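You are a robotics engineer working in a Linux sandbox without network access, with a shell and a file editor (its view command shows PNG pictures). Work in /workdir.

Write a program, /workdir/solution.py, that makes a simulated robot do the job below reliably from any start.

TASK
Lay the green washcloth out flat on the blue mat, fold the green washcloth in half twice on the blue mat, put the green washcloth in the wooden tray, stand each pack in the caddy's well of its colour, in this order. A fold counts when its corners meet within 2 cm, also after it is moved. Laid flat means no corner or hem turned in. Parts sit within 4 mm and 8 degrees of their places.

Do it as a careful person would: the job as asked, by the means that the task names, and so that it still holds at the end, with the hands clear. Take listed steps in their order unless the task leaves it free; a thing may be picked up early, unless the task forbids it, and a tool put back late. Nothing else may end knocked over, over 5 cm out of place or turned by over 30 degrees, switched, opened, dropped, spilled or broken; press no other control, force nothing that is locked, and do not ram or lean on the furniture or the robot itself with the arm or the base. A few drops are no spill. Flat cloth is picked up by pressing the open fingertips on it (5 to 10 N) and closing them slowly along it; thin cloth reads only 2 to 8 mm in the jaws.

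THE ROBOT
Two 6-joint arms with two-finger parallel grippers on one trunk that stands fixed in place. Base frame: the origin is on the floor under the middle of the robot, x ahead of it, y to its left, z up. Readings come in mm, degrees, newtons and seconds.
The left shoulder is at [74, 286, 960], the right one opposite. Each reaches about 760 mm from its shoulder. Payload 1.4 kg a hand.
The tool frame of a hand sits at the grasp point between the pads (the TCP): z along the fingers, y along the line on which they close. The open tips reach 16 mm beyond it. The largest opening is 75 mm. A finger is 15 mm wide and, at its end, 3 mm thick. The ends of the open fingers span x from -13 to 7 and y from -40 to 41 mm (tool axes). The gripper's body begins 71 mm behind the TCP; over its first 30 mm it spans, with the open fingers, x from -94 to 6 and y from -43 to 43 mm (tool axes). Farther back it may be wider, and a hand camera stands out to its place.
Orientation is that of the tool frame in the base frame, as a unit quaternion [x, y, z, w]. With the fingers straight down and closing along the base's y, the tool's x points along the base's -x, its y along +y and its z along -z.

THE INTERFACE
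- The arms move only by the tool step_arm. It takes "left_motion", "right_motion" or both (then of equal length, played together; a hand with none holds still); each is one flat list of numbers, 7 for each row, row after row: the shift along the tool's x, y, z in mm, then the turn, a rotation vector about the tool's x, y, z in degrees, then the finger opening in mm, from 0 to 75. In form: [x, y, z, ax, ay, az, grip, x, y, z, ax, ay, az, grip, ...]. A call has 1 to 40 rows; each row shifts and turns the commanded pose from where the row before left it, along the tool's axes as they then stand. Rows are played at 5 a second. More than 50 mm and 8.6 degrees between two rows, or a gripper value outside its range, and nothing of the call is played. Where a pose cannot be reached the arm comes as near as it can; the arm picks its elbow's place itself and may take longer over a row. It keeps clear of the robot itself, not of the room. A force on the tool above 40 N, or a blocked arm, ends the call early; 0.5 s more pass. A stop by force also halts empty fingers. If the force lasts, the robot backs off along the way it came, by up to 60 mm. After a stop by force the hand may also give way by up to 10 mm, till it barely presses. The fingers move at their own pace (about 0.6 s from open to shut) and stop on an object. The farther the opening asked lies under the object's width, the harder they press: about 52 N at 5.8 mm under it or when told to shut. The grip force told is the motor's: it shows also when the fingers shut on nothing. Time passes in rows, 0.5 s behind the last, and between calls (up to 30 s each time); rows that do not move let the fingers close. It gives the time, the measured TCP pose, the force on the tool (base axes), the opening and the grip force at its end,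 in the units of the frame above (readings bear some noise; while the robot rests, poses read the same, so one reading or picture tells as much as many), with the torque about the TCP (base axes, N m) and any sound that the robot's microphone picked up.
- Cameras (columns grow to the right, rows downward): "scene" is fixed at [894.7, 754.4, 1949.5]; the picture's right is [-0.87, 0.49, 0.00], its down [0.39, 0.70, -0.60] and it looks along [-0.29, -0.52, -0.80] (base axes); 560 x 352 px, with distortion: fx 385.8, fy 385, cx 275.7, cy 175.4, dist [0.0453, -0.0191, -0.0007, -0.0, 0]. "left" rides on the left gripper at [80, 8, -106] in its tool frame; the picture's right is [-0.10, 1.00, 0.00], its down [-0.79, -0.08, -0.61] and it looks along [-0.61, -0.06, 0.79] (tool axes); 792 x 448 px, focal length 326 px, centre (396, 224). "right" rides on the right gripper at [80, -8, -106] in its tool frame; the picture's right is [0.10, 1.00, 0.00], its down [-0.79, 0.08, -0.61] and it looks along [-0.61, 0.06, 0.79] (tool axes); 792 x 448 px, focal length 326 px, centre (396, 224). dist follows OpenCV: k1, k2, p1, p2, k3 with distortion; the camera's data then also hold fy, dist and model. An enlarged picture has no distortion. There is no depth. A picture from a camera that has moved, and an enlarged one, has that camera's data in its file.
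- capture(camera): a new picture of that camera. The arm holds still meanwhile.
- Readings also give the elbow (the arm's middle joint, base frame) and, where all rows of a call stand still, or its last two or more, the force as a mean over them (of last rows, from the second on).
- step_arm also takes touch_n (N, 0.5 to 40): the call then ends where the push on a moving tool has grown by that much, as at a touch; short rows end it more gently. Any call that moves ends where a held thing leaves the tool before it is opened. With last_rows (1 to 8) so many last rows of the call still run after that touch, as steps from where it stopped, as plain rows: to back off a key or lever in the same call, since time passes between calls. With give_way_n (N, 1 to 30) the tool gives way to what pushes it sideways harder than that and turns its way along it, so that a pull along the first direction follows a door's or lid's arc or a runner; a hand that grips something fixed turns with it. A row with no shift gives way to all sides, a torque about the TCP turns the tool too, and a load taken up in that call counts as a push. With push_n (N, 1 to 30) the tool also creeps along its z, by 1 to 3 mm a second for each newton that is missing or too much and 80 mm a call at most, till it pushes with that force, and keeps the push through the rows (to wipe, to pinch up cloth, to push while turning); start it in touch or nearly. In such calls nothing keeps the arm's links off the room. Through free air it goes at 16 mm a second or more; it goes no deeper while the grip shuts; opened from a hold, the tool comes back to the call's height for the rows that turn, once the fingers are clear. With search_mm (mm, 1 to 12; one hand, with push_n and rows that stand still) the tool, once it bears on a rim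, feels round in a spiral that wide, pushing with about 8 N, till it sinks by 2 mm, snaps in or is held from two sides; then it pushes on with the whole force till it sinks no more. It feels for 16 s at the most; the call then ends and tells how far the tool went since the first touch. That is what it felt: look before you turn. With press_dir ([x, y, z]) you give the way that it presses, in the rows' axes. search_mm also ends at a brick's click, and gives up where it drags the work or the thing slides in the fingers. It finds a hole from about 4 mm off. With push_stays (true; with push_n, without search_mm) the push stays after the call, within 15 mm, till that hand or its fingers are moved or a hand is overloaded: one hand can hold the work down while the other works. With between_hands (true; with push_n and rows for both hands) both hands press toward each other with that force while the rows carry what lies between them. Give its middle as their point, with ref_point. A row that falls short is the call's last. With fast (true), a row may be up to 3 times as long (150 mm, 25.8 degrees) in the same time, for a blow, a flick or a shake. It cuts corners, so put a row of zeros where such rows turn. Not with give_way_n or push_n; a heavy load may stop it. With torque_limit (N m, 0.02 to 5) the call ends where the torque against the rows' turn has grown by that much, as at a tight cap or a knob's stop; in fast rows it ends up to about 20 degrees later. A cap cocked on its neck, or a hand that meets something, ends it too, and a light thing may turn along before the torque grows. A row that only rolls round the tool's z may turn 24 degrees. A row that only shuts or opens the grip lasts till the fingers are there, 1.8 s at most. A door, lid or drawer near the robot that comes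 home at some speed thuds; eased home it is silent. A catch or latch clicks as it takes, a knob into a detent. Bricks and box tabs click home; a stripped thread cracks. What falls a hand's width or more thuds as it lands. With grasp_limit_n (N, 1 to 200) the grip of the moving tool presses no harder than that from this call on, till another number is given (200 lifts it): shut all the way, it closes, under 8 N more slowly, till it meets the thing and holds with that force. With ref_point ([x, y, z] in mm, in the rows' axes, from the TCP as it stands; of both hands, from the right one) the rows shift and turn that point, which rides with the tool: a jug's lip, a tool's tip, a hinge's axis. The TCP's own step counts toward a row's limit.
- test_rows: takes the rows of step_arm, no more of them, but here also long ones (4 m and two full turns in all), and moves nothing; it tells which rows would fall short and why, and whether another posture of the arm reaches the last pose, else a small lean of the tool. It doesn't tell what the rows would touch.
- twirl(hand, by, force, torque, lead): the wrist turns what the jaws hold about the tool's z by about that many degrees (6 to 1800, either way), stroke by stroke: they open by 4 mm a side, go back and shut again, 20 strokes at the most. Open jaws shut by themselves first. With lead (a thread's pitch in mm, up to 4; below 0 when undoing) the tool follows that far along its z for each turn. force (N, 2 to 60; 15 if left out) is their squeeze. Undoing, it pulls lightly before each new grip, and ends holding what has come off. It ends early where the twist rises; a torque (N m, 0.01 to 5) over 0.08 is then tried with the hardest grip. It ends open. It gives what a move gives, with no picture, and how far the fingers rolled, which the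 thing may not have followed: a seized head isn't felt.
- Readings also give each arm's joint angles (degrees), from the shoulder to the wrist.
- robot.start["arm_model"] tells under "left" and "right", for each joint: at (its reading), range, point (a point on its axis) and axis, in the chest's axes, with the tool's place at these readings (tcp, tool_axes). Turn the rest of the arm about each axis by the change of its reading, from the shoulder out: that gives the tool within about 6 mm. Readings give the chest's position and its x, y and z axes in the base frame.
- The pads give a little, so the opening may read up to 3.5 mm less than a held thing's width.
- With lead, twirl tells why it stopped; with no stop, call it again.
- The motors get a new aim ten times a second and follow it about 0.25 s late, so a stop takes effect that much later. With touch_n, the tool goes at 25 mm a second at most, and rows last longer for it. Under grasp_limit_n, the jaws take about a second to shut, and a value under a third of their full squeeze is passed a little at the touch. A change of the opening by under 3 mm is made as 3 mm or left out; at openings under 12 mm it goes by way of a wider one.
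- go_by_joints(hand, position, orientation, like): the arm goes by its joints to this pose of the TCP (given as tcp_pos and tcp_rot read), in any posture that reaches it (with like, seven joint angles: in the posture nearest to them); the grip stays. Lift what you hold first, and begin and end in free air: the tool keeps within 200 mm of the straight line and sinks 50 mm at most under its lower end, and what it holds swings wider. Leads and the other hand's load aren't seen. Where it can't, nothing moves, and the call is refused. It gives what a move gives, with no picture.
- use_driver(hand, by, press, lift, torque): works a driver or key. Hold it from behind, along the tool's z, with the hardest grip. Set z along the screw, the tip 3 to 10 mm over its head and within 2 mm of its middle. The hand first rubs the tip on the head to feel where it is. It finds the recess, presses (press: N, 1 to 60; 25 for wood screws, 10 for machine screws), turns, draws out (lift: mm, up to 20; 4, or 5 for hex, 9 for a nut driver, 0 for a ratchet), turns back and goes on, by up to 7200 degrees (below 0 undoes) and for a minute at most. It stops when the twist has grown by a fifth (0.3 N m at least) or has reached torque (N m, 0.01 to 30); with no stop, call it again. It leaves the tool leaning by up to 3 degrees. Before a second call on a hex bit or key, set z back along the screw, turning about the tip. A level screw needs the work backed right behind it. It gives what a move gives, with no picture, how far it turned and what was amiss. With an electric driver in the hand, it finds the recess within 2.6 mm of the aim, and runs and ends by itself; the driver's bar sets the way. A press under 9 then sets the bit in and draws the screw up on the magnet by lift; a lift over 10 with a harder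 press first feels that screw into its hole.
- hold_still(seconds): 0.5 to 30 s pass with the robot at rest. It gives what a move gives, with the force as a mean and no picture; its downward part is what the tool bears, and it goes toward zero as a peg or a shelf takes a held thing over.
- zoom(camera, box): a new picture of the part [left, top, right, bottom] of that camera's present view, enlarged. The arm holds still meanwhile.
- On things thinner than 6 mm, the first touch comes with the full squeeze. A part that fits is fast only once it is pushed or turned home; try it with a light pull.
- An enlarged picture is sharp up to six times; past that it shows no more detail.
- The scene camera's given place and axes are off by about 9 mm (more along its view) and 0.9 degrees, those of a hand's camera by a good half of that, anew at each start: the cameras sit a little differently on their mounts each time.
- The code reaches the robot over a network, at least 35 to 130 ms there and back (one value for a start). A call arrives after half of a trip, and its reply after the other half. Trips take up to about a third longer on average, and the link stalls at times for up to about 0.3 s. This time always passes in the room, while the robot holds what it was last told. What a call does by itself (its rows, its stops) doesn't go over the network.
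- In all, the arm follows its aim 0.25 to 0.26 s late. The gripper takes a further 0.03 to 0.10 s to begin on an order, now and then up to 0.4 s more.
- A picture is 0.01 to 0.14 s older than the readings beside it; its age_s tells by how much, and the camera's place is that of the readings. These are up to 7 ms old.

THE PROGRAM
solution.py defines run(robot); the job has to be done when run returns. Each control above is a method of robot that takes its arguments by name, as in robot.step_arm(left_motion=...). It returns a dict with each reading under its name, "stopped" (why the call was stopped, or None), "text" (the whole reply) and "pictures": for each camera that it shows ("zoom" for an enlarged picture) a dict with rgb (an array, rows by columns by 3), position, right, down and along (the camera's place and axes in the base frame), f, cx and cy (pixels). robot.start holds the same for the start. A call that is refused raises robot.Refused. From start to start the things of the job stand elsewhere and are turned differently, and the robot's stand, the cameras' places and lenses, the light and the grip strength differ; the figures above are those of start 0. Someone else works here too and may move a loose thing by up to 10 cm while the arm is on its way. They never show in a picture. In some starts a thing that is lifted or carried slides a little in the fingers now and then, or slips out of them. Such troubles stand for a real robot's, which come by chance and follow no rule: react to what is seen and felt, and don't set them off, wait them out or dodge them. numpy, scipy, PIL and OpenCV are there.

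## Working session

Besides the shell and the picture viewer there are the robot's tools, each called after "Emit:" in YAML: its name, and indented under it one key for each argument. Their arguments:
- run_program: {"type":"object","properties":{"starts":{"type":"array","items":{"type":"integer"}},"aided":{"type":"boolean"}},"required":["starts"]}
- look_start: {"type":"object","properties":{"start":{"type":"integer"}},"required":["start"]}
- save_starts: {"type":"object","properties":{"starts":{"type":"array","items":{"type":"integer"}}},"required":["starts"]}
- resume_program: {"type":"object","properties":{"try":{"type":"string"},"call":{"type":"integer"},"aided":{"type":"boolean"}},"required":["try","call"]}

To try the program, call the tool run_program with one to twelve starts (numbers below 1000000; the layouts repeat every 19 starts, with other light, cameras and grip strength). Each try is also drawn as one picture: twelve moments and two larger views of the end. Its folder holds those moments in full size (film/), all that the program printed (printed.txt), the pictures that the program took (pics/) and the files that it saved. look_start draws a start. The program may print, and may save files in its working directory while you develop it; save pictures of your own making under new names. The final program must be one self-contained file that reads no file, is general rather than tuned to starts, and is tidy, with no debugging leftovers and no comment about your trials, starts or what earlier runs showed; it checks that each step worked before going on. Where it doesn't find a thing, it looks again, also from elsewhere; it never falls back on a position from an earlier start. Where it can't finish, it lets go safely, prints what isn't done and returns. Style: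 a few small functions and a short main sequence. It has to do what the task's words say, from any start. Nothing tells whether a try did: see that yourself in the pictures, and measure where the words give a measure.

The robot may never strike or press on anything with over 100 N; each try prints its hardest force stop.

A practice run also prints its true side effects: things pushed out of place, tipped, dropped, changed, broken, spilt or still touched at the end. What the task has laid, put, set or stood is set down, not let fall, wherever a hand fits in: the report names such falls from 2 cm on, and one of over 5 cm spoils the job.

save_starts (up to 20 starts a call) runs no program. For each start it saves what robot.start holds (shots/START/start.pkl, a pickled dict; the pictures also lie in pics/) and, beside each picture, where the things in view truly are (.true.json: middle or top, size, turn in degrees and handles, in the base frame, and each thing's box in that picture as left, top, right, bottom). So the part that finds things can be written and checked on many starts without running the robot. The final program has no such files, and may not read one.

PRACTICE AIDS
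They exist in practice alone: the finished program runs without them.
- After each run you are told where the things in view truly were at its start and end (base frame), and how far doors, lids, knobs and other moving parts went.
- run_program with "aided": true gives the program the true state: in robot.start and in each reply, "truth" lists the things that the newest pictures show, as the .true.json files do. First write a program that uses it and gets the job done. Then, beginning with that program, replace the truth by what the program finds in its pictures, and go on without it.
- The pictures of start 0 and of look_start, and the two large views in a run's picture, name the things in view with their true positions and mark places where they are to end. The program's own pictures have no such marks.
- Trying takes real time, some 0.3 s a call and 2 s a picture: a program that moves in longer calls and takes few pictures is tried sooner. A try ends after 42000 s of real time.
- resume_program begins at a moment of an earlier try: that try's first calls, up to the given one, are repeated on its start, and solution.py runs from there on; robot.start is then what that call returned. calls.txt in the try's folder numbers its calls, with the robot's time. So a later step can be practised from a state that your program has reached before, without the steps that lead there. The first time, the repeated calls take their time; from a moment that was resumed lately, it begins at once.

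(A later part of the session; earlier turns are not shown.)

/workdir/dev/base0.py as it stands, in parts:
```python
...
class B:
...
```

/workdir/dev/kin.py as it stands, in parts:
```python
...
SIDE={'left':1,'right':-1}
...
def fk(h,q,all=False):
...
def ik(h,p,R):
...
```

Emit:
run_program:
  starts: [1,2,11,16]
  aided: true

```text
start 1: the program ran to its end; ended at 114 s after 92 calls; force stops 0; side effects: none; picture: runs/003_start1/film.png
truly, at the start (base frame, mm): green washcloth middle [315.0, 285.0, 755.0], its own corners [[396.0, 279.0, 746.0], [376.0, 213.0, 746.0], [237.0, 152.0, 743.0], [226.0, 402.0, 743.0]], 51% lying open; blue mat top [428.0, -50.0, 741.0], turned -90.0 degrees; towel basket top [619.0, 265.0, 745.0], turned -101.0 degrees; baby shampoo bottle middle [342.0, -408.0, 795.0], turned 54.0 degrees; hair rinse bottle middle [486.0, -530.0, 790.0], turned -167.0 degrees; curl spray can middle [360.0, -256.0, 792.0], turned 46.0 degrees; hair butter jar middle [401.0, -521.0, 767.0], turned -141.0 degrees; scalp oil bottle middle [380.0, -339.0, 775.0], turned 165.0 degrees; hair foam bottle middle [241.0, -537.0, 782.0], turned -132.0 degrees; white hair wash caddy middle [488.0, -360.0, 755.0], turned -90.0 degrees; wooden tray middle [619.0, 265.0, 760.0], turned -101.0 degrees
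truly, at the end (base frame, mm): green washcloth middle [315.0, 285.0, 755.0], its own corners [[396.0, 279.0, 746.0], [376.0, 213.0, 746.0], [237.0, 152.0, 743.0], [226.0, 402.0, 743.0]], 51% lying open; blue mat top [428.0, -50.0, 741.0], turned -90.0 degrees; towel basket top [619.0, 265.0, 745.0], turned -101.0 degrees; baby shampoo bottle middle [342.0, -408.0, 795.0], turned 54.0 degrees; hair rinse bottle middle [486.0, -530.0, 790.0], turned -167.0 degrees; curl spray can middle [360.0, -256.0, 792.0], turned 46.0 degrees; hair butter jar middle [401.0, -521.0, 767.0], turned -141.0 degrees; scalp oil bottle middle [380.0, -339.0, 775.0], turned 165.0 degrees; hair foam bottle middle [241.0, -537.0, 782.0], turned -132.0 degrees; yellow toddler t-shirt middle [447.0, 592.0, 760.0], its own corners (two of the hem, then the upper outer ends) [[402.0, 613.0, 741.0], [434.0, 609.0, 742.0], [385.0, 622.0, 743.0], [477.0, 538.0, 741.0]], the middle of its top edge [454.0, 661.0, 742.0], 28% lying open; wooden tray middle [619.0, 265.0, 760.0], turned -101.0 degrees
 0.2  0.9] F [1.3, 0.3, -0.2] w 0.0 44.2 None
 n=12 rt=1.9 right t 68.7 p [ 403.3 -155.7  915.2] err [-0.2 -1.6 -3.7] [-0.5  0.6 -0.4] F [1.5, 0.3, 0.8] w 0.0 44.7 None
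 n=4 rt=1.0 right t 70.3 p [ 281.2 -153.  1012.2] err [ 2.6  2.2 -1.1] [ 0.3 -0.3  0.4] F [1.1, 0.5, 0.1] w 0.0 44.3 None
 n=4 rt=1.0 right t 71.9 p [403.2 -95.7 943. ] err [-4.6 -1.   0.8] [-0.4 -0.6 -0.1] F [-2.2, -0.3, -0.9] w 0.0 44.9 None
 n=5 rt=1.1 right t 73.8 p [ 335.  -169.2  930.1] err [-0.1  1.7 -2.3] [-0.4  0.4  0.6] F [1.2, 1.2, 0.3] w 0.0 44.3 None
 n=3 rt=0.9 right t 75.2 p [316.  -94.6 871.7] err [-4.3 -3.5 -0.3] [-0.4  0.6  0.3] F [-1.7, -1.4, -0.5] w 0.0 43.8 None
 n=15 rt=2.3 right t 79.0 p [371.5  43.7 868.8] err [-0.3 -2.7 -0.4] [-0.3 -0.5  0.3] F [-1.1, -2.0, 0.2] w 0.0 44.2 None
 n=13 rt=2.0 right t 82.5 p [344.3 -54.6 927.7] err [ 1.   2.8 -4. ] [-0.2 -0.  -0.2] F [1.3, 1.4, 0.5] w 0.0 44.6 None
 n=15 rt=2.2 right t 86.3 p [367.3 -82.7 883. ] err [-1.8  0.3 -3.8] [-0.7  0.5  1. ] F [1.6, 0.4, -0.6] w 0.0 44.6 None
 n=19 rt=2.5 right t 90.9 p [ 314.  -104.5  992.8] err [-0.1 -0.1 -6.1] [-0.1  0.6 -0.3] F [0.7, 1.7, -0.5] w 0.0 44.4 None
 n=7 rt=1.3 right t 93.1 p [331.9 -73.8 948.4] err [-4.6  0.4  2.8] [0.2 0.1 0.7] F [0.6, 0.0, 1.9] w 0.0 44.4 None
 n=4 rt=1.0 right t 94.9 p [ 336.9 -212.8  976.9] err [-0.9  1.   0.2] [-0.3  0.4 -0.2] F [1.9, 0.3, 1.6] w 0.0 44.3 None
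 n=14 rt=2.1 right t 98.5 p [ 327.2  -96.2 1004.9] err [-1.4 -3.  -1.1] [-0.4 -0.4  0.4] F [0.1, -0.7, 0.9] w 0.0 44.2 None
 n=7 rt=1.3 right t 100.7 p [361.9 -69.5 872. ] err [0.3 0.2 5.8] [ 0.5 -0.1 -0.7] F [-0.4, 0.6, 0.3] w 0.0 43.6 None
 n=5 rt=1.1 right t 102.5 p [391.6 -38.  840.8] err [-3.6 -1.2  1.2] [ 0.5 -0.1  0.6] F [-1.8, -1.3, -0.2] w 0.0 44.5 None
 n=4 rt=1.0 right t 104.2 p [371.9 -28.4 864. ] err [-3.4  0.1 -0.9] [-0.2 -0.6  0.1] F [-1.0, -1.1, 0.3] w 0.0 44.3 None
 n=6 rt=1.2 right t 106.2 p [418.8  21.1 954.9] err [-5.2 -0.5  0.6] [-0.3 -0.6  0.9] F [-2.4, -0.1, -0.4] w 0.0 44.1 None
 n=18 rt=1.2 right t 108.2 p [391.3  21.7 929.6] err [46.3 -0.6 50.8] [  9.7  12.  -77.9] F [0.5, 0.0, 0.6] w 0.0 44.3 None
 n=6 rt=1.3 right t 110.3 p [299.1 -40.  907.9] err [-88.   40.4  35.7] [  8.4  12.2 -77.2] F [0.5, 1.4, 1.1] w 0.0 44.4 None
 n=5 rt=1.0 right t 112.1 p [337.3  45.3 963.1] err [38.3 70.7 56.8] [  9.1  11.3 -77.9] F [-1.6, -2.2, -0.8] w 0.0 43.8 None
 n=9 rt=0.9 right t 113.7 p [ 158.4   -1.1 1012.4] err [-141.6  378.9   12.4] [  9.2  16.6 -50.6] F [0.8, 1.3, 0.4] w 0.0 44.2 None

start 2: the program ran to its end; ended at 114 s after 92 calls; force stops 0; side effects: none; picture: runs/003_start2/film.png
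truly, at the start (base frame, mm): green washcloth middle [422.0, 358.0, 755.0], its own corners [[505.0, 358.0, 766.0], [487.0, 278.0, 743.0], [434.0, 238.0, 747.0], [320.0, 450.0, 744.0]], 46% lying open; blue mat top [528.0, 0.0, 741.0], turned -90.0 degrees; towel basket top [683.0, 336.0, 745.0], turned -78.0 degrees; baby shampoo bottle middle [330.0, -239.0, 795.0], turned -164.0 degrees; hair rinse bottle middle [466.0, -233.0, 790.0], turned -85.0 degrees; curl spray can middle [370.0, -309.0, 792.0], turned 108.0 degrees; hair butter jar middle [373.0, -406.0, 767.0], turned -84.0 degrees; scalp oil bottle middle [338.0, -469.0, 775.0], turned -60.0 degrees; hair foam bottle middle [399.0, -234.0, 782.0], turned 21.0 degrees; white hair wash caddy middle [588.0, -310.0, 755.0], turned -90.0 degrees
truly, at the end (base frame, mm): green washcloth middle [422.0, 358.0, 755.0], its own corners [[505.0, 358.0, 766.0], [487.0, 278.0, 743.0], [434.0, 238.0, 747.0], [320.0, 450.0, 744.0]], 46% lying open; blue mat top [528.0, 0.0, 741.0], turned -90.0 degrees; towel basket top [683.0, 336.0, 745.0], turned -78.0 degrees; baby shampoo bottle middle [330.0, -239.0, 795.0], turned -164.0 degrees; hair rinse bottle middle [466.0, -233.0, 790.0], turned -85.0 degrees; curl spray can middle [370.0, -309.0, 792.0], turned 108.0 degrees; hair butter jar middle [373.0, -406.0, 767.0], turned -84.0 degrees; scalp oil bottle middle [338.0, -469.0, 775.0], turned -60.0 degrees; hair foam bottle middle [399.0, -234.0, 782.0], turned 21.0 degrees; white hair wash caddy middle [588.0, -310.0, 755.0], turned -90.0 degrees; yellow toddler t-shirt middle [547.0, 641.0, 760.0], its own corners (two of the hem, then the upper outer ends) [[502.0, 663.0, 741.0], [534.0, 659.0, 742.0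], [485.0, 672.0, 743.0], [577.0, 588.0, 741.0]], the middle of its top edge [554.0, 711.0, 742.0], 28% lying open
44.8 None
 n=8 rt=1.3 right t 64.6 p [459.7 -47.5 898.2] err [-1.   1.  -6.6] [-0.7  0.4 -0.2] F [1.7, 1.6, 0.8] w 0.0 44.4 None
 n=6 rt=1.1 right t 66.7 p [ 502.4 -103.6  923.6] err [-1.1  0.5  4.7] [-0.1 -0.7 -0.1] F [-3.0, -1.1, 0.1] w 0.0 44.6 None
 n=4 rt=0.9 right t 68.4 p [ 380.8 -105.  1011.3] err [ 2.2  0.2 -2. ] [0.  0.1 0. ] F [2.4, 0.6, 0.9] w 0.0 44.8 None
 n=18 rt=2.5 right t 72.9 p [335.9  86.1 952.9] err [ 1.1 -1.8  2.5] [-0.  -0.4  0.3] F [0.2, -0.2, -0.4] w 0.0 44.2 None
 n=16 rt=2.3 right t 77.0 p [420.4 -40.  873.5] err [0.1 1.1 1.5] [-0.1 -0.3 -0. ] F [0.9, 0.2, 1.6] w 0.0 44.3 None
 n=18 rt=2.5 right t 81.6 p [468.  -32.5 879.8] err [-1.1  0.5 -7. ] [-0.7  0.7  0.5] F [2.1, 0.9, 0.0] w 0.0 44.3 None
 n=16 rt=2.4 right t 85.7 p [ 437.  -161.8  974.1] err [-0.8  2.  -2.6] [-0.1  0.4 -0.3] F [1.7, 2.1, 0.2] w 0.0 45.0 None
 n=2 rt=0.7 right t 87.0 p [ 392.4 -135.5  909.8] err [ 0.1 -0.4 -1.6] [0.1 0.4 0.4] F [1.0, -0.2, 0.3] w 0.0 44.4 None
 n=5 rt=1.2 right t 88.9 p [ 359.7  -45.3 1008. ] err [-0.6 -1.2  0.8] [0.2 0.  0.3] F [-0.7, -1.4, -1.1] w 0.0 44.6 None
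 n=7 rt=1.3 right t 91.2 p [ 397.2 -139.8 1016.6] err [-1.6  0.6  3.2] [ 0.  -0.9 -0.2] F [-1.6, -0.1, -0.9] w 0.0 44.3 None
 n=12 rt=2.1 right t 94.5 p [451.7  27.2 869.9] err [ 1.1 -3.7  5.1] [-0.3 -0.4  0.3] F [-1.9, -2.1, -0.8] w 0.0 44.3 None
 n=5 rt=1.0 right t 96.4 p [407.   -1.6 928.5] err [ 2.4  3.  -4.4] [ 0.3  0.3 -0.7] F [1.0, 1.7, 1.2] w 0.0 44.6 None
 n=11 rt=1.7 right t 99.5 p [ 442.  -106.7  950.8] err [-0.8  1.8  3.4] [-0.1 -0.6 -0. ] F [-2.4, -0.9, -0.8] w 0.0 44.3 None
 n=18 rt=1.0 right t 101.3 p [443.6 -84.6 953. ] err [-11.2 -81.3  -7.5] [ -8.5 -20.9  93.6] F [-4.2, -1.4, -0.9] w 0.0 44.3 None
 n=13 rt=2.0 right t 104.9 p [ 517.4 -160.4  989.9] err [138.6 -77.6  -2.5] [ -7.8 -19.5  92.9] F [1.7, 1.1, -0.8] w 0.0 44.4 None
 n=6 rt=0.8 right t 106.4 p [ 531.4 -159.6  965.1] err [164.7 -73.6  49.5] [ -9.5 -16.9  73.7] F [1.1, 0.0, 0.9] w 0.0 43.8 None
 n=3 rt=0.5 right t 107.3 p [ 532.3 -159.5  963.2] err [132.9  -4.9 -30.4] [-16.8 -18.   63.4] F [-2.8, 0.4, -0.6] w 0.0 44.0 None
 n=8 rt=1.3 right t 109.8 p [ 532.7 -126.3  888.2] err [114.1 -19.5 -32.3] [-16.1 -18.9  63.8] F [-0.3, -0.6, 1.1] w 0.0 44.6 None
 n=4 rt=0.9 right t 111.5 p [424.9 -91.6 856.8] err [ 18.9 -94.5 -90.6] [-15.8 -17.2  64.1] F [1.6, 0.3, -0.4] w 0.0 45.1 None
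 n=9 rt=1.2 right t 113.8 p [ 629.1 -295.1 1016.9] err [329.1  84.9  16.9] [-17.3 -20.5  61.5] F [-2.0, -0.1, -0.1] w 0.0 44.8 None

start 11: the program ran to its end; ended at 135 s after 92 calls; force stops 0; side effects: none; picture: runs/003_start11/film.png
truly, at the start (base frame, mm): green washcloth middle [273.0, 245.0, 755.0], its own corners [[352.0, 245.0, 765.0], [342.0, 172.0, 744.0], [268.0, 121.0, 743.0], [169.0, 332.0, 744.0]], 46% lying open; blue mat top [378.0, -100.0, 741.0], turned -90.0 degrees; towel basket top [571.0, 219.0, 745.0], turned -102.0 degrees; baby shampoo bottle middle [293.0, -402.0, 795.0], turned 88.0 degrees; hair rinse bottle middle [292.0, -465.0, 790.0], turned -168.0 degrees; curl spray can middle [318.0, -345.0, 792.0], turned -112.0 degrees; hair butter jar middle [207.0, -574.0, 767.0], turned 100.0 degrees; scalp oil bottle middle [235.0, -340.0, 775.0], turned 159.0 degrees; hair foam bottle middle [235.0, -467.0, 782.0], turned 87.0 degrees; white hair wash caddy middle [438.0, -410.0, 755.0], turned -90.0 degrees; wooden tray middle [571.0, 219.0, 760.0], turned -102.0 degrees
truly, at the end (base frame, mm): green washcloth middle [273.0, 245.0, 755.0], its own corners [[352.0, 245.0, 765.0], [342.0, 172.0, 744.0], [268.0, 121.0, 743.0], [169.0, 332.0, 744.0]], 46% lying open; blue mat top [378.0, -100.0, 741.0], turned -90.0 degrees; towel basket top [571.0, 219.0, 745.0], turned -102.0 degrees; baby shampoo bottle middle [293.0, -402.0, 795.0], turned 88.0 degrees; hair rinse bottle middle [292.0, -465.0, 790.0], turned -168.0 degrees; curl spray can middle [318.0, -345.0, 792.0], turned -112.0 degrees; hair butter jar middle [207.0, -574.0, 767.0], turned 100.0 degrees; scalp oil bottle middle [235.0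, -340.0, 775.0], turned 159.0 degrees; hair foam bottle middle [235.0, -467.0, 782.0], turned 87.0 degrees; white hair wash caddy middle [438.0, -410.0, 755.0], turned -90.0 degrees
0 43.4 None
 n=10 rt=1.6 right t 80.5 p [345.2 -44.8 870.8] err [-3.6 -1.7  6.9] [ 1.2  0.1 -2.5] F [0.2, -0.6, 0.2] w 0.0 43.5 None
 n=8 rt=1.5 right t 83.1 p [328.4 -35.4 887. ] err [-2.2 -1.3  0.3] [-0.1  0.8 -1.4] F [0.5, 0.4, 0.5] w 0.0 43.7 None
 n=16 rt=2.5 right t 87.3 p [ 301.1 -160.1  946.6] err [-6.   0.3  1.1] [ 0.5  1.2 -2.7] F [0.6, -0.2, 0.4] w 0.0 43.9 None
 n=3 rt=0.9 right t 89.0 p [346.7 -71.8 961. ] err [-3.4 -5.4  5.8] [ 0.7 -0.3 -1.8] F [-1.9, -1.4, -0.9] w 0.0 43.8 None
 n=3 rt=0.9 right t 90.5 p [ 335.6 -155.3  894.8] err [-6.1 -0.6  0.3] [ 0.1  0.7 -2. ] F [1.1, 0.6, 0.4] w 0.0 43.2 None
 n=4 rt=1.1 right t 92.4 p [ 328.7 -126.2  990.6] err [-2.6 -4.  -4.2] [ 0.5  1.4 -1.8] F [-0.2, 0.4, -1.7] w 0.0 43.9 None
 n=16 rt=2.6 right t 96.6 p [374.4 -54.6 858.8] err [-3.5 -3.9  7.1] [ 0.9  0.3 -1.9] F [0.0, -1.4, -0.7] w 0.0 43.7 None
 n=6 rt=1.3 right t 98.8 p [351.9 -33.1 882.2] err [-3.8 -3.  -0.6] [-0.1  0.3 -2.4] F [-1.1, -0.1, -0.4] w 0.0 43.7 None
 n=15 rt=2.2 right t 102.8 p [338.7 -97.2 842.7] err [-3.1  1.1  6.9] [ 0.9 -0.2 -5.5] F [1.2, 0.1, 0.5] w 0.0 43.0 None
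 n=20 rt=2.9 right t 107.8 p [ 309.7 -140.4  838.6] err [-8.6  2.4  2.3] [ 0.3  1.  -4.5] F [1.8, 0.2, -0.4] w 0.0 43.7 None
 n=5 rt=1.1 right t 109.8 p [334.3 -91.5 883.4] err [-4.3 -0.1  5.4] [ 0.9  0.2 -4.7] F [-0.9, -1.6, -0.3] w 0.0 43.3 None
 n=17 rt=2.4 right t 114.2 p [ 352.2 -132.5  927. ] err [-6.5 -1.9  5.5] [ 0.3 -0.5 -4.8] F [-1.0, -0.7, -0.1] w 0.0 43.9 None
 n=4 rt=0.9 right t 116.0 p [ 315.3 -250.7  955.2] err [-14.5   1.5   2.5] [ 0.1  0.2 -4.9] F [1.3, 1.1, 0.1] w 0.0 43.9 None
 n=7 rt=1.2 right t 118.4 p [358.7 -96.8 877.4] err [-3.7 -2.9  5.2] [ 0.9 -0.4 -4.3] F [-1.5, -0.1, 0.2] w 0.0 44.0 None
 n=11 rt=1.3 right t 120.8 p [349.  -29.4 853.9] err [  9.1 -31.6  18.7] [ 8.5  4.1 16.5] F [-2.2, -0.1, 0.7] w 0.0 43.7 None
 n=15 rt=2.2 right t 124.8 p [ 411.5 -279.4 1010.2] err [ 92.  -47.4 -19. ] [ 7.2  3.9 16. ] F [-1.6, 0.7, -1.0] w 0.0 43.7 None
 n=13 rt=2.0 right t 128.4 p [ 399.6 -140.5  853.7] err [ 44.1 -22.1   4. ] [ 8.2  3.4 16.4] F [0.3, -0.7, 0.0] w 0.0 43.4 None
 n=7 rt=1.4 right t 131.0 p [ 367.  -116.6  938.3] err [ 38.1 -42.8   7.4] [ 8.3  3.9 15.8] F [-1.9, -1.1, -0.5] w 0.0 43.7 None
 n=4 rt=0.9 right t 132.8 p [ 391.6 -206.3  987.6] err [ 70.1 -47.7 -14.5] [ 7.2  5.  16.4] F [-1.0, 0.6, -0.1] w 0.0 43.2 None
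 n=5 rt=1.0 right t 134.8 p [ 430.5 -420.2  962.6] err [130.5 -40.2 -37.4] [ 7.6  4.4 16. ] F [-2.0, 1.0, -0.8] w 0.0 43.6 None

start 16: the program ran to its end; ended at 116 s after 92 calls; force stops 0; side effects: none; picture: runs/003_start16/film.png
truly, at the start (base frame, mm): green washcloth middle [380.0, 353.0, 755.0], its own corners [[462.0, 366.0, 768.0], [461.0, 292.0, 743.0], [399.0, 230.0, 744.0], [268.0, 425.0, 744.0]], 46% lying open; blue mat top [478.0, 0.0, 741.0], turned -90.0 degrees; towel basket top [656.0, 335.0, 745.0], turned -91.0 degrees; baby shampoo bottle middle [414.0, -330.0, 795.0], turned 126.0 degrees; hair rinse bottle middle [488.0, -473.0, 790.0], turned -93.0 degrees; curl spray can middle [316.0, -247.0, 792.0], turned 177.0 degrees; hair butter jar middle [385.0, -432.0, 767.0], turned 98.0 degrees; scalp oil bottle middle [385.0, -230.0, 775.0], turned -68.0 degrees; hair foam bottle middle [333.0, -312.0, 782.0], turned 85.0 degrees; white hair wash caddy middle [538.0, -310.0, 755.0], turned -90.0 degrees
truly, at the end (base frame, mm): green washcloth middle [380.0, 353.0, 755.0], its own corners [[462.0, 366.0, 768.0], [461.0, 292.0, 743.0], [399.0, 230.0, 744.0], [268.0, 425.0, 744.0]], 46% lying open; blue mat top [478.0, 0.0, 741.0], turned -90.0 degrees; towel basket top [656.0, 335.0, 745.0], turned -91.0 degrees; baby shampoo bottle middle [414.0, -330.0, 795.0], turned 126.0 degrees; hair rinse bottle middle [488.0, -473.0, 790.0], turned -93.0 degrees; curl spray can middle [316.0, -247.0, 792.0], turned 177.0 degrees; hair butter jar middle [385.0, -432.0, 767.0], turned 98.0 degrees; scalp oil bottle middle [385.0, -230.0, 775.0], turned -68.0 degrees; hair foam bottle middle [333.0, -312.0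, 782.0], turned 85.0 degrees; white hair wash caddy middle [538.0, -310.0, 755.0], turned -90.0 degrees; yellow toddler t-shirt middle [497.0, 642.0, 760.0], its own corners (two of the hem, then the upper outer ends) [[452.0, 663.0, 741.0], [484.0, 659.0, 742.0], [435.0, 672.0, 743.0], [527.0, 588.0, 741.0]], the middle of its top edge [504.0, 711.0, 742.0], 28% lying open; wooden tray middle [656.0, 335.0, 760.0], turned -91.0 degrees
.8] F [-0.9, -0.2, 0.9] w 0.0 35.9 None
 n=11 rt=1.7 right t 65.7 p [ 382.5 -104.8  945.3] err [ 2.3  2.5 -2.1] [-0.2  0.1 -0.3] F [0.4, 0.6, -0.4] w 0.0 36.1 None
 n=13 rt=2.0 right t 69.2 p [385.7  64.8 875.8] err [ 2.  -2.6  4.1] [ 0.4 -0.5  0.2] F [-1.7, -2.5, -0.2] w 0.0 35.9 None
 n=8 rt=1.4 right t 71.7 p [409.4 -47.4 899.4] err [-1.3  1.1 -5.4] [-0.8  0.6 -0.1] F [0.2, 1.3, 0.7] w 0.0 35.5 None
 n=7 rt=1.2 right t 74.0 p [ 3.835e+02 -1.000e-01  9.315e+02] err [-0.2 -1.8  2.7] [ 0.9 -0.1 -0.7] F [-1.4, -2.0, -0.4] w 0.0 35.8 None
 n=3 rt=0.8 right t 75.5 p [ 452.5 -106.4  913.8] err [-1.  -2.3 -5.1] [-0.7  0.6 -0.3] F [2.7, 1.5, 1.3] w 0.0 36.1 None
 n=4 rt=1.0 right t 77.2 p [ 331.6 -106.8 1011.9] err [ 3.  -1.6 -1.4] [0.5 0.  0.1] F [-0.3, -0.9, 1.1] w 0.0 35.6 None
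 n=4 rt=1.0 right t 78.9 p [366.1 -46.3 873.8] err [-4.2 -5.2  1.8] [-0.5  1.   0.2] F [-0.9, -1.6, -0.7] w 0.0 35.4 None
 n=15 rt=2.3 right t 82.8 p [423.3  95.2 872.9] err [ 1.5 -1.2  3.7] [ 0.3 -0.7  0.3] F [-2.2, -1.5, -0.4] w 0.0 35.8 None
 n=8 rt=1.4 right t 85.3 p [398.8  57.7 866.2] err [-1.2 -1.4 -8.1] [-0.6  1.  -0.5] F [2.3, 1.9, 0.7] w 0.0 36.0 None
 n=11 rt=1.7 right t 88.4 p [417.3 -31.9 880.7] err [-1.8  1.1 -6.1] [-0.8  0.8  0.5] F [-0.2, 0.4, 1.1] w 0.0 35.6 None
 n=13 rt=2.1 right t 91.9 p [386.  -24.6 947.7] err [-0.5 -0.4  2.1] [ 0.5  0.1 -0.6] F [-1.2, -0.8, -0.5] w 0.0 35.5 None
 n=4 rt=1.1 right t 93.6 p [ 386.8 -162.8  975.5] err [-1.   1.  -1.2] [-0.6  0.7 -0.3] F [0.7, 0.8, 1.0] w 0.0 35.5 None
 n=2 rt=0.8 right t 94.9 p [ 342.  -135.4  910.7] err [-0.3 -0.3 -0.7] [-0.2  1.1  0.2] F [1.7, 0.6, -0.3] w 0.0 35.5 None
 n=7 rt=1.4 right t 97.2 p [410.3 -22.3 869.1] err [-1.3 -2.6  2.9] [ 0.6 -0.2  0.4] F [-1.4, -1.9, 0.0] w 0.0 35.3 None
 n=5 rt=1.1 right t 99.1 p [445.   13.  843.4] err [-0.2 -0.2  3.8] [ 0.7  0.  -0. ] F [-1.5, -2.2, -0.9] w 0.0 35.6 None
 n=14 rt=2.1 right t 102.8 p [ 351.1 -136.8 1008.8] err [ 2.3  3.6 -4.6] [-0.7  0.3 -0.4] F [0.3, 0.3, 0.3] w 0.0 35.2 None
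 n=9 rt=1.5 right t 105.5 p [353.6  -6.1 933.7] err [-1.  -1.5  0.8] [0.7 0.3 0.1] F [-1.1, -2.4, -1.4] w 0.0 35.5 None
 n=11 rt=1.8 right t 108.6 p [ 391.3 -106.4  942.8] err [-1.5  2.1 -4.6] [-0.3 -0.2 -0.4] F [-0.5, 0.2, -0.7] w 0.0 35.4 None
 n=18 rt=2.7 right t 113.1 p [406.7  -6.4 954.7] err [ 1.9 -3.1 -5.8] [-0.8  0.6 -0.1] F [1.5, 0.8, -0.2] w 0.0 35.5 None
 n=11 rt=1.6 right t 116.0 p [ 299.  -379.  1000.2] err [-1.   1.   0.2] [-0.1  0.9 -0.5] F [1.3, -1.1, -0.2] w 0.0 35.7 None
```

```bash
cd /workdir; cat > dev/calfit.py <<'E'
import sys,pickle,cv2,numpy as np
sys.path.insert(0,'dev')
from kin import *
from scipy.optimize import least_squares
def mat_edges(rgb):
    f=cv2.GaussianBlur(rgb.astype(np.float32),(0,0),0.8)
    bl=(f[...,2]-f[...,0])/(f[...,2]+f[...,0]+1)
    hsv=cv2.cvtColor(rgb,cv2.COLOR_RGB2HSV)
    m=((hsv[...,0]>95)&(hsv[...,0]<115)&(hsv[...,1]>105)&(hsv[...,2]>50)).astype(np.uint8)
    m=cv2.morphologyEx(m,cv2.MORPH_CLOSE,np.ones((9,9),np.uint8))
    m=cv2.morphologyEx(m,cv2.MORPH_OPEN,np.ones((5,5),np.uint8))
    cs,_=cv2.findContours(m,cv2.RETR_EXTERNAL,cv2.CHAIN_APPROX_NONE)
    out=[]
    from scipy.ndimage import map_coordinates
    for c in cs:
        if cv2.contourArea(c)<1500: continue
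        c=c[:,0].astype(float); t=np.roll(c,-5,0)-np.roll(c,5,0); t/=np.linalg.norm(t,axis=1,keepdims=True)+1e-9
        n=np.c_[-t[:,1],t[:,0]]
        s=np.arange(-4,4.01,0.25)
        P=c[:,None]+n[:,None]*s[None,:,None]
        inside=(P[...,0].min(1)>1)&(P[...,1].min(1)>1)&(P[...,0].max(1)<rgb.shape[1]-2)&(P[...,1].max(1)<rgb.shape[0]-2)
        R=map_coordinates(f[...,0],[P[...,1],P[...,0]],order=1); B=map_coordinates(f[...,2],[P[...,1],P[...,0]],order=1)
        d=B-R
        g=-np.gradient(d,axis=1); k=g.argmax(1); w=np.clip(g-0.5*g.max(1,keepdims=True),0,None); pos=(w*s).sum(1)/(w.sum(1)+1e-9)
        good=inside&(R[:,-1]>0.85*B[:,-1]*0.85)&(R[:,-1]>R[:,:10].min(1)*1.15)
        out.append((c+n*pos[:,None])[good][::3])
    return np.concatenate(out) if out else np.zeros((0,2))
def fit(pic,mat):
    uv=mat_edges(pic['rgb']); R0=np.array([pic['right'],pic['down'],pic['along']]).T; p0=pic['position']
    U,_,V=np.linalg.svd(R0);R0=U@V
    d=np.c_[(uv[:,0]+.5-pic['cx'])/pic['f'],(uv[:,1]+.5-pic['cy'])/pic['f'],np.ones(len(uv))]
    C=np.array([[mat[0]+a*208,mat[1]+b*188,741] for a,b in((-1,-1),(1,-1),(1,1),(-1,1))])
    def res(x,prior,ret=False):
        R=Rot.from_rotvec(np.radians(x[3:])).as_matrix()@R0; p=p0+x[:3]
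        r=d@R.T; N=np.cross(C-p,np.roll(C,-1,0)-p); Nc=N@R; Nc/=np.linalg.norm(Nc[:,:2],axis=1,keepdims=True)
        e=d@Nc.T*pic['f']; k=np.abs(e).argmin(1); e=e[np.arange(len(e)),k]
        if ret: return e,k,p,R
        return np.r_[e,x[:3]/10*prior,x[3:]/3*prior]
    x=np.zeros(6)
    for sc,pr in((20,10),(5,3),(1.5,1),(.5,.3)):
        s=least_squares(res,x,args=(pr,),loss='cauchy',f_scale=sc); x=s.x
    e,k,p,R=res(x,0,True); inl=np.abs(e)<1.5
    cov=np.linalg.inv(s.jac.T@s.jac)
    return dict(p=p,R=R,x=x,cnt=np.bincount(k[inl],minlength=4),rms=np.sqrt((e[inl]**2).mean()),inl=inl.mean(),sd=np.sqrt(np.diag(cov)),uv=uv,R0=R0,d=d[inl],k=k[inl],C=C)
if __name__=='__main__':
    np.set_printoptions(suppress=True,linewidth=200,precision=1)
    allo={}
    for run in sys.argv[1:]:
        D=pickle.load(open(run+'/cal.pkl','rb')); o=[]
        for L in D['log']:
            try: r=fit(L['pic'],D['mat'])
            except Exception as e: continue
            h=L['h']; q=np.array(L['read'][h+'_joint angles'])[[0,1,3,4,5,6]]
            tp=np.array(L['read'][h+'_tcp_pos']); tR=Rot.from_quat(L['read'][h+'_tcp_rot']).as_matrix()
            dR=r['R']@r['R0'].T; ttp=r['p']+dR@(tp-L['pic']['position'])
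            r.update(h=h,q=q,tp=tp,tR=tR,dq=ik(h,ttp,dR@tR)-ik(h,tp,tR) if ik(h,ttp,dR@tR) is not None else np.zeros(6),dt=ttp-tp,f=L['pic']['f'],p0=L['pic']['position'],read=L['read'],cmd=L['cmd'])
            o.append(r)
            if run==sys.argv[1] and r['cnt'].min()>8: print(h[0],q,'|',r['dt'],r['x'][3:],'|',r['dq'],round(r['rms'],2),round(r['inl'],2),r['sd'][:3].max().round(1))
        allo[run]=o
    pickle.dump(allo,open('dev/calfit.pkl','wb'))
E
python3 dev/calfit.py runs/003_start16 runs/003_start1 runs/003_start2 runs/003_start11
```

```text
l [ 21.   21.9  98.6  49.8  80.7 -17.9] | [-1.6 -0.8 -3.7] [2.4 2.5 0.5] | [ 0.8  2.8 -3.   3.3  1.5  1.1] 0.09 1.0 0.9
l [ 26.7  50.3  50.9  77.7  92.4 -24.1] | [-1.3  0.3 -2.8] [2.4 2.  0.4] | [ 0.4  4.1 -6.3  5.1  1.2  0.8] 0.09 1.0 0.9
l [47.7 19.9 90.9 51.2 97.3  7.7] | [ 3.6  5.2 -7.6] [3.2 1.3 0.7] | [-0.4  2.9 -2.5  2.8  1.2 -0.1] 0.08 1.0 1.0
l [36.2 44.9 57.4 78.8 86.1 64.5] | [ 5.8  1.7 -6.1] [ 2.6  1.2 -0. ] | [-0.1  4.6 -6.8  4.7  1.4 -0.1] 0.08 1.0 1.2
l [27.2 24.9 72.  73.1 83.3 -4.4] | [-0.5 -2.  -5.5] [2.7 2.2 0.2] | [ 0.9  3.4 -3.8  3.5  1.5  0.9] 0.05 1.0 1.0
l [ 27.6  10.9 124.8  17.3  82.7   2.4] | [ 0.2  0.3 -7.4] [2.4 2.4 0.6] | [ 0.5  2.9 -2.8  3.   1.4  0.5] 0.08 1.0 0.6
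l [47.1 23.1 73.1 79.6 98.   7.3] | [ 4.   3.1 -5.3] [3.  1.1 0.4] | [-0.2  3.  -2.7  2.6  1.3  0.1] 0.07 1.0 1.7
l [ 22.4   9.7  85.8  68.2  76.7 -23.7] | [-2.4 -1.9 -7.3] [2.5 2.5 0.4] | [ 1.1  2.5 -1.7  2.2  1.7  1.1] 0.07 0.99 1.2
l [ 19.5  30.8  85.5  46.9  80.5 -17.7] | [-2.9 -3.3 -5.4] [2.3 2.7 0.3] | [ 1.   2.9 -3.7  3.9  1.5  1. ] 0.1 1.0 0.7
l [ 15.5  -5.  134.4  27.   71.7 -20.8] | [-1.8 -3.7 -7.8] [1.8 2.7 0.4] | [ 1.6  3.1 -1.7  1.3  1.7  1.5] 0.08 1.0 1.1
l [ 31.3  15.7 102.6  51.1  91.5  64.2] | [ 4.7  0.7 -7.3] [2.2 1.8 0.1] | [-0.   3.5 -3.2  2.5  0.9 -0.1] 0.05 1.0 0.8
l [ 24.2  34.   84.   50.4  84.8 -42.6] | [-4.7 -0.4 -4.6] [2.6 2.2 0.3] | [ 0.9  2.3 -2.7  3.4  1.6  0.9] 0.08 1.0 1.0
r [38.6 20.2 84.6 64.6 91.  76.4] | [ 5.4 -7.8 -5.7] [-2.2  2.  -1.2] | [-1.2  2.5 -2.5  2.9  0.5 -0.1] 0.07 1.0 1.3
r [29.  13.8 90.7 69.3 80.3 65.2] | [ 3.7 -3.8 -4.4] [-1.9  2.3 -1. ] | [-0.6  2.7 -2.6  2.8  0.6  0.4] 0.08 1.0 1.3
r [ 31.7   8.5 104.6  41.2  84.6 -25.8] | [-0.6 -5.3 -7.2] [-2.   2.8 -0.9] | [-0.5  2.5 -2.1  3.1  0.4  0.3] 0.11 1.0 0.8
r [36.8 39.4 69.  63.2 95.1 10.5] | [ 0.3 -5.5 -3.9] [-2.3  2.4 -0.9] | [-0.5  3.1 -4.2  4.4  0.5  0.4] 0.07 1.0 0.8
r [ 27.1  38.5  67.1  65.7  83.5 -35.8] | [-1.9 -5.8 -4.1] [-2.1  2.9 -1. ] | [-0.4  3.  -3.9  4.4  0.6  0.6] 0.1 1.0 1.1
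r [ 37.5   4.5  92.6  64.1  86.6 -29.7] | [ 0.7 -7.7 -6.4] [-2.3  2.5 -1.1] | [-1.   2.2 -1.4  2.6  0.4  0.1] 0.08 1.0 1.1
r [40.  25.  97.8 40.4 88.5 -8.4] | [ 2.3 -9.1 -4.7] [-2.4  2.5 -1.1] | [-1.1  2.5 -2.8  3.8  0.3 -0. ] 0.08 1.0 0.5
r [41.9 61.1 37.8 74.  87.4 93.1] | [  6.1 -12.1  -6.5] [-2.6  1.8 -1.2] | [-1.2  4.8 -8.4  6.6  0.8 -0. ] 0.07 1.0 0.5
r [38.2 41.3 55.1 78.2 90.6 21.9] | [ 2.9 -7.2 -3. ] [-2.3  2.2 -1.3] | [-0.9  3.5 -5.1  4.7  0.4  0.4] 0.09 1.0 1.3
r [ 23.6   9.2  95.5  55.7  89.  -10.9] | [-1.4 -2.  -5.5] [-1.5  3.  -0.9] | [-0.1  2.7 -2.4  3.   0.4  0.8] 0.08 0.99 0.9
r [ 30.5   4.5 115.9  38.9  91.7   4.6] | [ 1.6 -5.1 -5.5] [-1.6  2.7 -1.1] | [-0.9  2.8 -2.3  2.7  0.1  0.2] 0.08 1.0 0.8
r [33.3 17.1 77.9 78.  96.  -8. ] | [ 0.3 -3.4 -3.1] [-2.1  2.4 -0.9] | [-0.4  2.8 -2.7  3.2  0.5  0.5] 0.09 1.0 1.5
r [ 32.7  28.2  77.   68.3  89.8 -21.9] | [-0.4 -4.7 -2.7] [-2.2  2.5 -0.9] | [-0.4  2.8 -3.3  3.8  0.6  0.5] 0.08 1.0 0.9
r [29.4 34.4 69.6 70.9 75.  96.8] | [ 5.7 -7.5 -6.5] [-2.2  2.4 -1.3] | [-0.9  3.1 -4.1  4.   0.8  0.3] 0.1 1.0 1.2
```

```bash
cd /workdir; cat > dev/calmod.py <<'E'
import sys,pickle,numpy as np
sys.path.insert(0,'dev')
from kin import *
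np.set_printoptions(suppress=True,linewidth=200,precision=2)
A=pickle.load(open('dev/calfit.pkl','rb'))
def geom(h,q):
    p,R,P,Rs=fk(h,q,True); s=SIDE[h]
    ax=[np.array([0,0,-s]),Rs[0][:,1],Rs[1][:,1],Rs[2][:,1],-s*Rs[3][:,0],-s*Rs[4][:,2]]
    pt=[np.array([60,300*s,960.]),P[0],P[1],P[2],P[3],P[3]]
    ms=[(1.47,(P[0]+P[1])/2,1),(0.98,(P[1]+P[2])/2,2),(0.47,(P[2]+P[3])/2,3),(0.4,P[3],4),(0.9,p+R@[-35,0,-90],5)]
    tau=np.array([sum(m*9.81e-3*np.cross(c-pt[i],[0,0,-1])@ax[i] for m,c,k in ms if k>=i) for i in range(6)])
    return p,R,np.array(ax),np.array(pt),tau
def design(r,model):
    p,R,ax,pt,tau=geom(r['h'],r['q']); c=r['p0']; cols=[];names=[];pri=[]
    k=np.pi/180
    def jt(i,v): return np.r_[np.cross(ax[i],c-pt[i])*k,ax[i]]*v
    for i in range(6): cols.append(jt(i,1));names.append(f'o{i+1}');pri.append(3)
    if 'c' in model:
        for i in (1,2,3,4): cols.append(jt(i,tau[i]));names.append(f'c{i+1}');pri.append(1)
    if 's' in model:
        for i in (4,5): cols.append(jt(i,np.tanh(tau[i]/0.05)));names.append(f's{i+1}');pri.append(1)
    if 'd' in model:
        qc=ik(r['h'],*r['cmd']); e=qc-ik(r['h'],r['tp'],r['tR']) if qc is not None else np.zeros(6)
        if np.abs(e).max()>2: e=e*0
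        for i in range(6): cols.append(jt(i,np.tanh(e[i]/0.1)));names.append(f'd{i+1}');pri.append(1)
    for i in range(3): cols.append(np.r_[R[:,i],0,0,0]);names.append('t'+'xyz'[i]);pri.append(15)
    for i in range(3): cols.append(np.r_[0,0,0,R[:,i]]);names.append('r'+'xyz'[i]);pri.append(1)
    if 'b' in model:
        for i in range(3): cols.append(np.r_[np.eye(3)[i],0,0,0]);names.append('b'+'xyz'[i]);pri.append(15)
    if 'B' in model:
        for i in range(2): cols.append(np.r_[np.cross(np.eye(3)[i],c-pt[0])*k,np.eye(3)[i]]);names.append('B'+'xyz'[i]);pri.append(1)
    if 'l' in model:
        for i in (1,2): cols.append(np.r_[(pt[i+1]-pt[i])/250,0,0,0]);names.append(f'l{i}');pri.append(5)
    return np.array(cols).T,names,np.array(pri,float)
W=np.array([1,1,1,5,5,5.])
if __name__=='__main__':
  for model in sys.argv[1:]:
    print('MODEL',model); first=True
    for run,o in A.items():
        for h in SIDE:
            rs=[r for r in o if r['h']==h and r['cnt'].min()>8 and r['inl']>0.95 and r['sd'][:3].max()<2]
            if len(rs)<8: continue
            D=[design(r,model) for r in rs]; X=np.concatenate([d[0]*W[:,None] for d in D]); y=np.concatenate([r['x']*W for r in rs])
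            x=np.linalg.lstsq(np.r_[X,np.diag(0.5/D[0][2])],np.r_[y,np.zeros(X.shape[1])],rcond=None)[0]
            e=(y-X@x).reshape(-1,6)/W
            if first: print(' '*16,' '.join(f'{n:>5}' for n in D[0][1])); first=False
            print(f'{run[-4:]} {h[0]} {len(rs):2d}       ',' '.join(f'{v:5.1f}' if n[0] in 'tbl' else f'{v:5.2f}' for v,n in zip(x,D[0][1])),e.std(0))
E
python3 dev/calmod.py o oc ocb ocbs ocbsd
```

```text
MODEL o
                    o1    o2    o3    o4    o5    o6    tx    ty    tz    rx    ry    rz
rt16 l 12         0.05  1.45 -1.62  2.81  1.52 -0.26  -4.9  -4.3   4.0  0.27  0.40 -0.44 [1.38 2.22 2.21 0.16 0.12 0.14]
rt16 r 14        -0.90  2.07 -2.36  3.44  0.60  0.43  -1.9   1.7   1.6 -0.26  0.04 -0.32 [0.87 1.8  2.14 0.13 0.09 0.13]
art1 l 12         1.83 -1.19  1.96 -3.48  2.52 -0.77   4.3   3.6   5.6  0.37  0.02 -0.31 [0.79 2.08 1.17 0.14 0.18 0.17]
art1 r 11         1.02 -2.34  3.17 -3.54  1.07  3.19  -6.3   5.1   3.3  0.05 -0.46  0.67 [1.3  1.6  2.73 0.12 0.15 0.17]
art2 l 13        -0.20  0.59 -0.87  1.94  1.29  4.95  -1.8   2.5   5.7 -0.12 -0.11 -0.58 [0.75 1.41 0.87 0.09 0.11 0.13]
art2 r 13         0.43 -0.71  0.82 -0.38  1.30  3.20  -7.4   1.7   0.4  0.37  0.14  0.37 [0.66 1.04 0.79 0.07 0.08 0.11]
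rt11 l 12        -0.55  0.83 -0.81  2.01  0.78  0.30  -0.6   1.7   7.4 -0.13 -0.26 -0.25 [0.76 1.31 0.78 0.1  0.14 0.14]
rt11 r  9         0.45 -0.67  0.79 -0.61  1.16  0.93   1.0   1.2   6.6 -0.37  0.07  0.07 [0.67 0.79 0.64 0.1  0.17 0.1 ]
MODEL oc
                    o1    o2    o3    o4    o5    o6    c2    c3    c4    c5    tx    ty    tz    rx    ry    rz
rt16 l 12         0.02  2.71 -4.28  2.73  1.56 -0.24 -0.11  0.46 -0.05 -1.24  -4.8  -4.5   3.1  0.24  0.30 -0.36 [1.33 2.19 1.42 0.16 0.18 0.13]
rt16 r 14        -0.87  3.15 -6.50  3.31  0.57  0.41 -0.09  0.73 -0.78  0.63  -1.7   1.6  -0.6 -0.21  0.02 -0.28 [0.92 1.84 1.11 0.18 0.17 0.13]
art1 l 12         1.81 -2.13  1.32 -3.41  2.45 -0.68  0.07  0.10  0.23  1.08   4.3   3.8   6.8  0.29  0.17 -0.21 [0.81 2.18 0.68 0.17 0.12 0.17]
art1 r 11         0.94 -4.01  6.21 -3.11  1.03  3.20  0.15 -0.61  1.28  0.14  -6.3   5.1   7.2  0.01 -0.35  0.60 [1.48 1.8  1.26 0.11 0.19 0.16]
art2 l 13        -0.20  1.20 -2.94  1.87  1.30  4.93 -0.06  0.35  0.15 -0.29  -1.7   2.4   5.5 -0.11 -0.12 -0.60 [0.67 1.39 0.57 0.13 0.09 0.12]
art2 r 13         0.42 -1.00  2.02 -0.36  1.28  3.18  0.02 -0.22  0.35  0.56  -7.4   1.7   1.1  0.40  0.12  0.39 [0.64 1.05 0.61 0.06 0.07 0.1 ]
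rt11 l 12        -0.54  1.49 -3.14  1.92  0.73  0.37 -0.05  0.41  0.17  0.39  -0.6   2.0   7.0 -0.21 -0.27 -0.20 [0.77 1.27 0.37 0.11 0.08 0.14]
rt11 r  9         0.44 -1.15  0.44 -0.48  1.23  0.92  0.05  0.04  0.84 -0.29   0.9   1.3   7.4 -0.43  0.05  0.06 [0.7  0.79 0.37 0.08 0.12 0.1 ]
MODEL ocb
                    o1    o2    o3    o4    o5    o6    c2    c3    c4    c5    tx    ty    tz    rx    ry    rz    bx    by    bz
rt16 l 12         0.39 -0.56 -0.48  1.93  1.55  0.46  0.01  0.29  0.38  0.01  -1.7  -4.1   6.2  0.20  0.26 -0.03  11.8  -3.2   3.1 [0.54 0.76 0.7  0.12 0.08 0.14]
rt16 r 14        -0.25  0.12  0.16  3.30  0.77  0.72  0.01 -0.07  0.05  0.35  -1.5   1.5  -1.6 -0.29  0.05  0.02  10.2   2.2  -5.7 [0.65 1.25 0.33 0.07 0.07 0.13]
art1 l 12         0.12 -0.28 -1.62 -2.19  2.18 -1.97  0.02  0.20  0.27  0.90   4.7   4.9   6.0  0.23 -0.09  0.16 -12.0  -6.5  -2.4 [0.67 0.75 0.64 0.06 0.07 0.17]
art1 r 11         0.28 -0.41  0.79 -3.10  0.80  2.94  0.02 -0.04  0.30  0.19  -6.4   5.4   8.1  0.14 -0.46  0.21 -11.4  -3.2   5.2 [0.88 0.77 0.46 0.09 0.06 0.17]
art2 l 13         0.43 -1.13 -1.21  1.27  1.28  5.54  0.03  0.40  0.35  0.24   0.5   0.7   6.7 -0.29 -0.13 -0.59  10.0   1.8   0.9 [0.63 0.59 0.31 0.07 0.08 0.13]
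art2 r 13         0.40 -0.45  1.87 -0.71  1.27  3.17 -0.00 -0.18  0.25  0.63  -7.4   1.9   2.8  0.40  0.11  0.37  -1.4  -0.8   4.0 [0.65 1.   0.61 0.07 0.05 0.1 ]
rt11 l 12         0.14  0.05 -1.90  1.68  0.84  1.06 -0.01  0.38  0.33  0.57  -0.8   1.7   8.8 -0.18 -0.12 -0.18   6.0   1.4   0.2 [0.79 0.95 0.28 0.07 0.07 0.14]
rt11 r  9         0.16 -0.79 -0.17 -0.49  1.21  0.67  0.04  0.12  0.67 -0.33   0.8   1.1   7.8 -0.42  0.03  0.05  -1.8   1.1   0.9 [0.63 0.74 0.35 0.09 0.11 0.1 ]
MODEL ocbs
                    o1    o2    o3    o4    o5    o6    c2    c3    c4    c5    s5    s6    tx    ty    tz    rx    ry    rz    bx    by    bz
rt16 l 12         0.39 -0.63 -0.39  1.92  1.54  0.47  0.02  0.28  0.43 -0.18  0.02  0.48  -1.5  -4.1   6.7  0.19  0.24 -0.03  12.0  -3.3   3.6 [0.52 0.77 0.7  0.12 0.08 0.12]
rt16 r 14        -0.22  0.08  0.06  3.30  0.76  0.74  0.01 -0.06  0.06  0.07  0.07 -0.33  -1.6   1.5  -1.7 -0.28  0.07  0.02  10.2   2.0  -5.9 [0.66 1.26 0.32 0.07 0.07 0.11]
art1 l 12         0.15 -0.22 -1.70 -2.20  2.20 -1.93  0.02  0.21  0.22  0.48  0.07 -0.45   4.7   4.9   5.5  0.23 -0.07  0.15 -12.0  -6.3  -2.9 [0.67 0.77 0.63 0.06 0.07 0.15]
art1 r 11         0.28 -0.42  0.81 -3.12  0.78  2.93  0.02 -0.04  0.30  0.11  0.04 -0.17  -6.4   5.4   8.0  0.15 -0.45  0.21 -11.4  -3.2   5.2 [0.87 0.77 0.46 0.09 0.06 0.17]
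art2 l 13         0.42 -1.19 -0.99  1.25  1.27  5.55  0.03  0.37  0.38 -0.14  0.05  0.32   0.7   0.6   7.1 -0.29 -0.14 -0.59  10.2   1.7   1.4 [0.62 0.59 0.32 0.06 0.08 0.12]
art2 r 13         0.43 -0.41  1.70 -0.65  1.28  3.23 -0.00 -0.17  0.22  0.31  0.04 -0.24  -7.6   1.9   2.2  0.40  0.12  0.37  -1.4  -1.1   3.3 [0.63 0.98 0.62 0.07 0.05 0.1 ]
rt11 l 12         0.17  0.06 -1.85  1.67  0.85  1.14 -0.01  0.37  0.33  0.40  0.06 -0.54  -0.8   1.7   8.5 -0.19 -0.09 -0.19   6.2   1.5  -0.1 [0.8  0.94 0.28 0.08 0.07 0.13]
rt11 r  9         0.14 -0.82 -0.26 -0.40  1.23  0.66  0.04  0.13  0.68 -0.67  0.05  0.44   0.8   1.1   8.3 -0.42  0.01  0.05  -1.8   1.2   1.1 [0.63 0.73 0.35 0.08 0.1  0.09]
MODEL ocbsd
                    o1    o2    o3    o4    o5    o6    c2    c3    c4    c5    s5    s6    d1    d2    d3    d4    d5    d6    tx    ty    tz    rx    ry    rz    bx    by    bz
rt16 l 12         0.30 -0.33 -0.25  2.18  1.51  0.42  0.01  0.19  0.45 -0.32 -0.03  0.27 -0.15 -0.06 -0.03  0.06 -0.14 -0.03  -2.1  -4.4   4.4  0.23  0.15 -0.01  11.2  -3.1   0.7 [0.43 0.5  0.63 0.1  0.06 0.09]
rt16 r 14        -0.23  0.17 -0.86  3.23  0.71  0.65  0.01  0.10  0.08 -0.08  0.08  0.07 -0.22 -0.04 -0.07 -0.04 -0.07 -0.08  -0.9   1.0  -0.1 -0.23  0.06  0.05   9.8   2.4  -3.8 [0.38 0.81 0.3  0.06 0.06 0.09]
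art1 l 12        -0.02 -0.20 -2.32 -2.12  2.18 -2.12  0.03  0.30  0.09 -0.17  0.02  0.07 -0.17 -0.02 -0.03 -0.06 -0.12 -0.05   4.8   4.3   7.9  0.28 -0.14  0.17 -12.8  -6.5  -0.4 [0.24 0.46 0.55 0.06 0.04 0.04]
art1 r 11         0.30 -0.54  1.34 -3.10  0.68  2.92  0.02 -0.14  0.46  0.01  0.22 -0.24 -0.20 -0.05 -0.01  0.01  0.05 -0.03  -6.3   5.2   7.6  0.20 -0.43  0.24 -11.2  -2.9   4.3 [0.77 0.67 0.39 0.08 0.05 0.09]
art2 l 13         0.40 -0.74 -1.51  1.48  1.26  5.46  0.02  0.36  0.30 -0.21  0.06 -0.01 -0.16 -0.06 -0.01  0.00 -0.07 -0.03   0.2   0.5   3.8 -0.28 -0.19 -0.63   9.1   1.9  -1.9 [0.37 0.31 0.3  0.04 0.04 0.02]
art2 r 13         0.35 -0.24  0.57 -0.48  1.20  3.21 -0.01 -0.01  0.25  0.18  0.06 -0.16 -0.21  0.05 -0.04 -0.03 -0.11 -0.11  -6.9   0.9   0.6  0.40  0.15  0.33  -1.6  -0.1   1.1 [0.3  0.85 0.48 0.06 0.04 0.05]
rt11 l 12        -0.06  0.44 -1.19  1.75  0.80  0.96 -0.03  0.22  0.35  0.31 -0.01 -0.40 -0.18 -0.02 -0.07 -0.06 -0.08 -0.02  -0.3   2.7   5.6 -0.18 -0.17 -0.12   4.5  -0.1  -2.8 [0.4  0.57 0.27 0.06 0.05 0.06]
rt11 r  9         0.12 -0.79 -1.85 -0.07  1.23  0.68  0.04  0.35  0.43 -0.68  0.04  0.55  0.05 -0.10 -0.20 -0.00 -0.03  0.11   0.4   0.9   8.7 -0.41 -0.02  0.07  -2.4   1.0   0.2 [0.54 0.7  0.3  0.08 0.08 0.04]
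```

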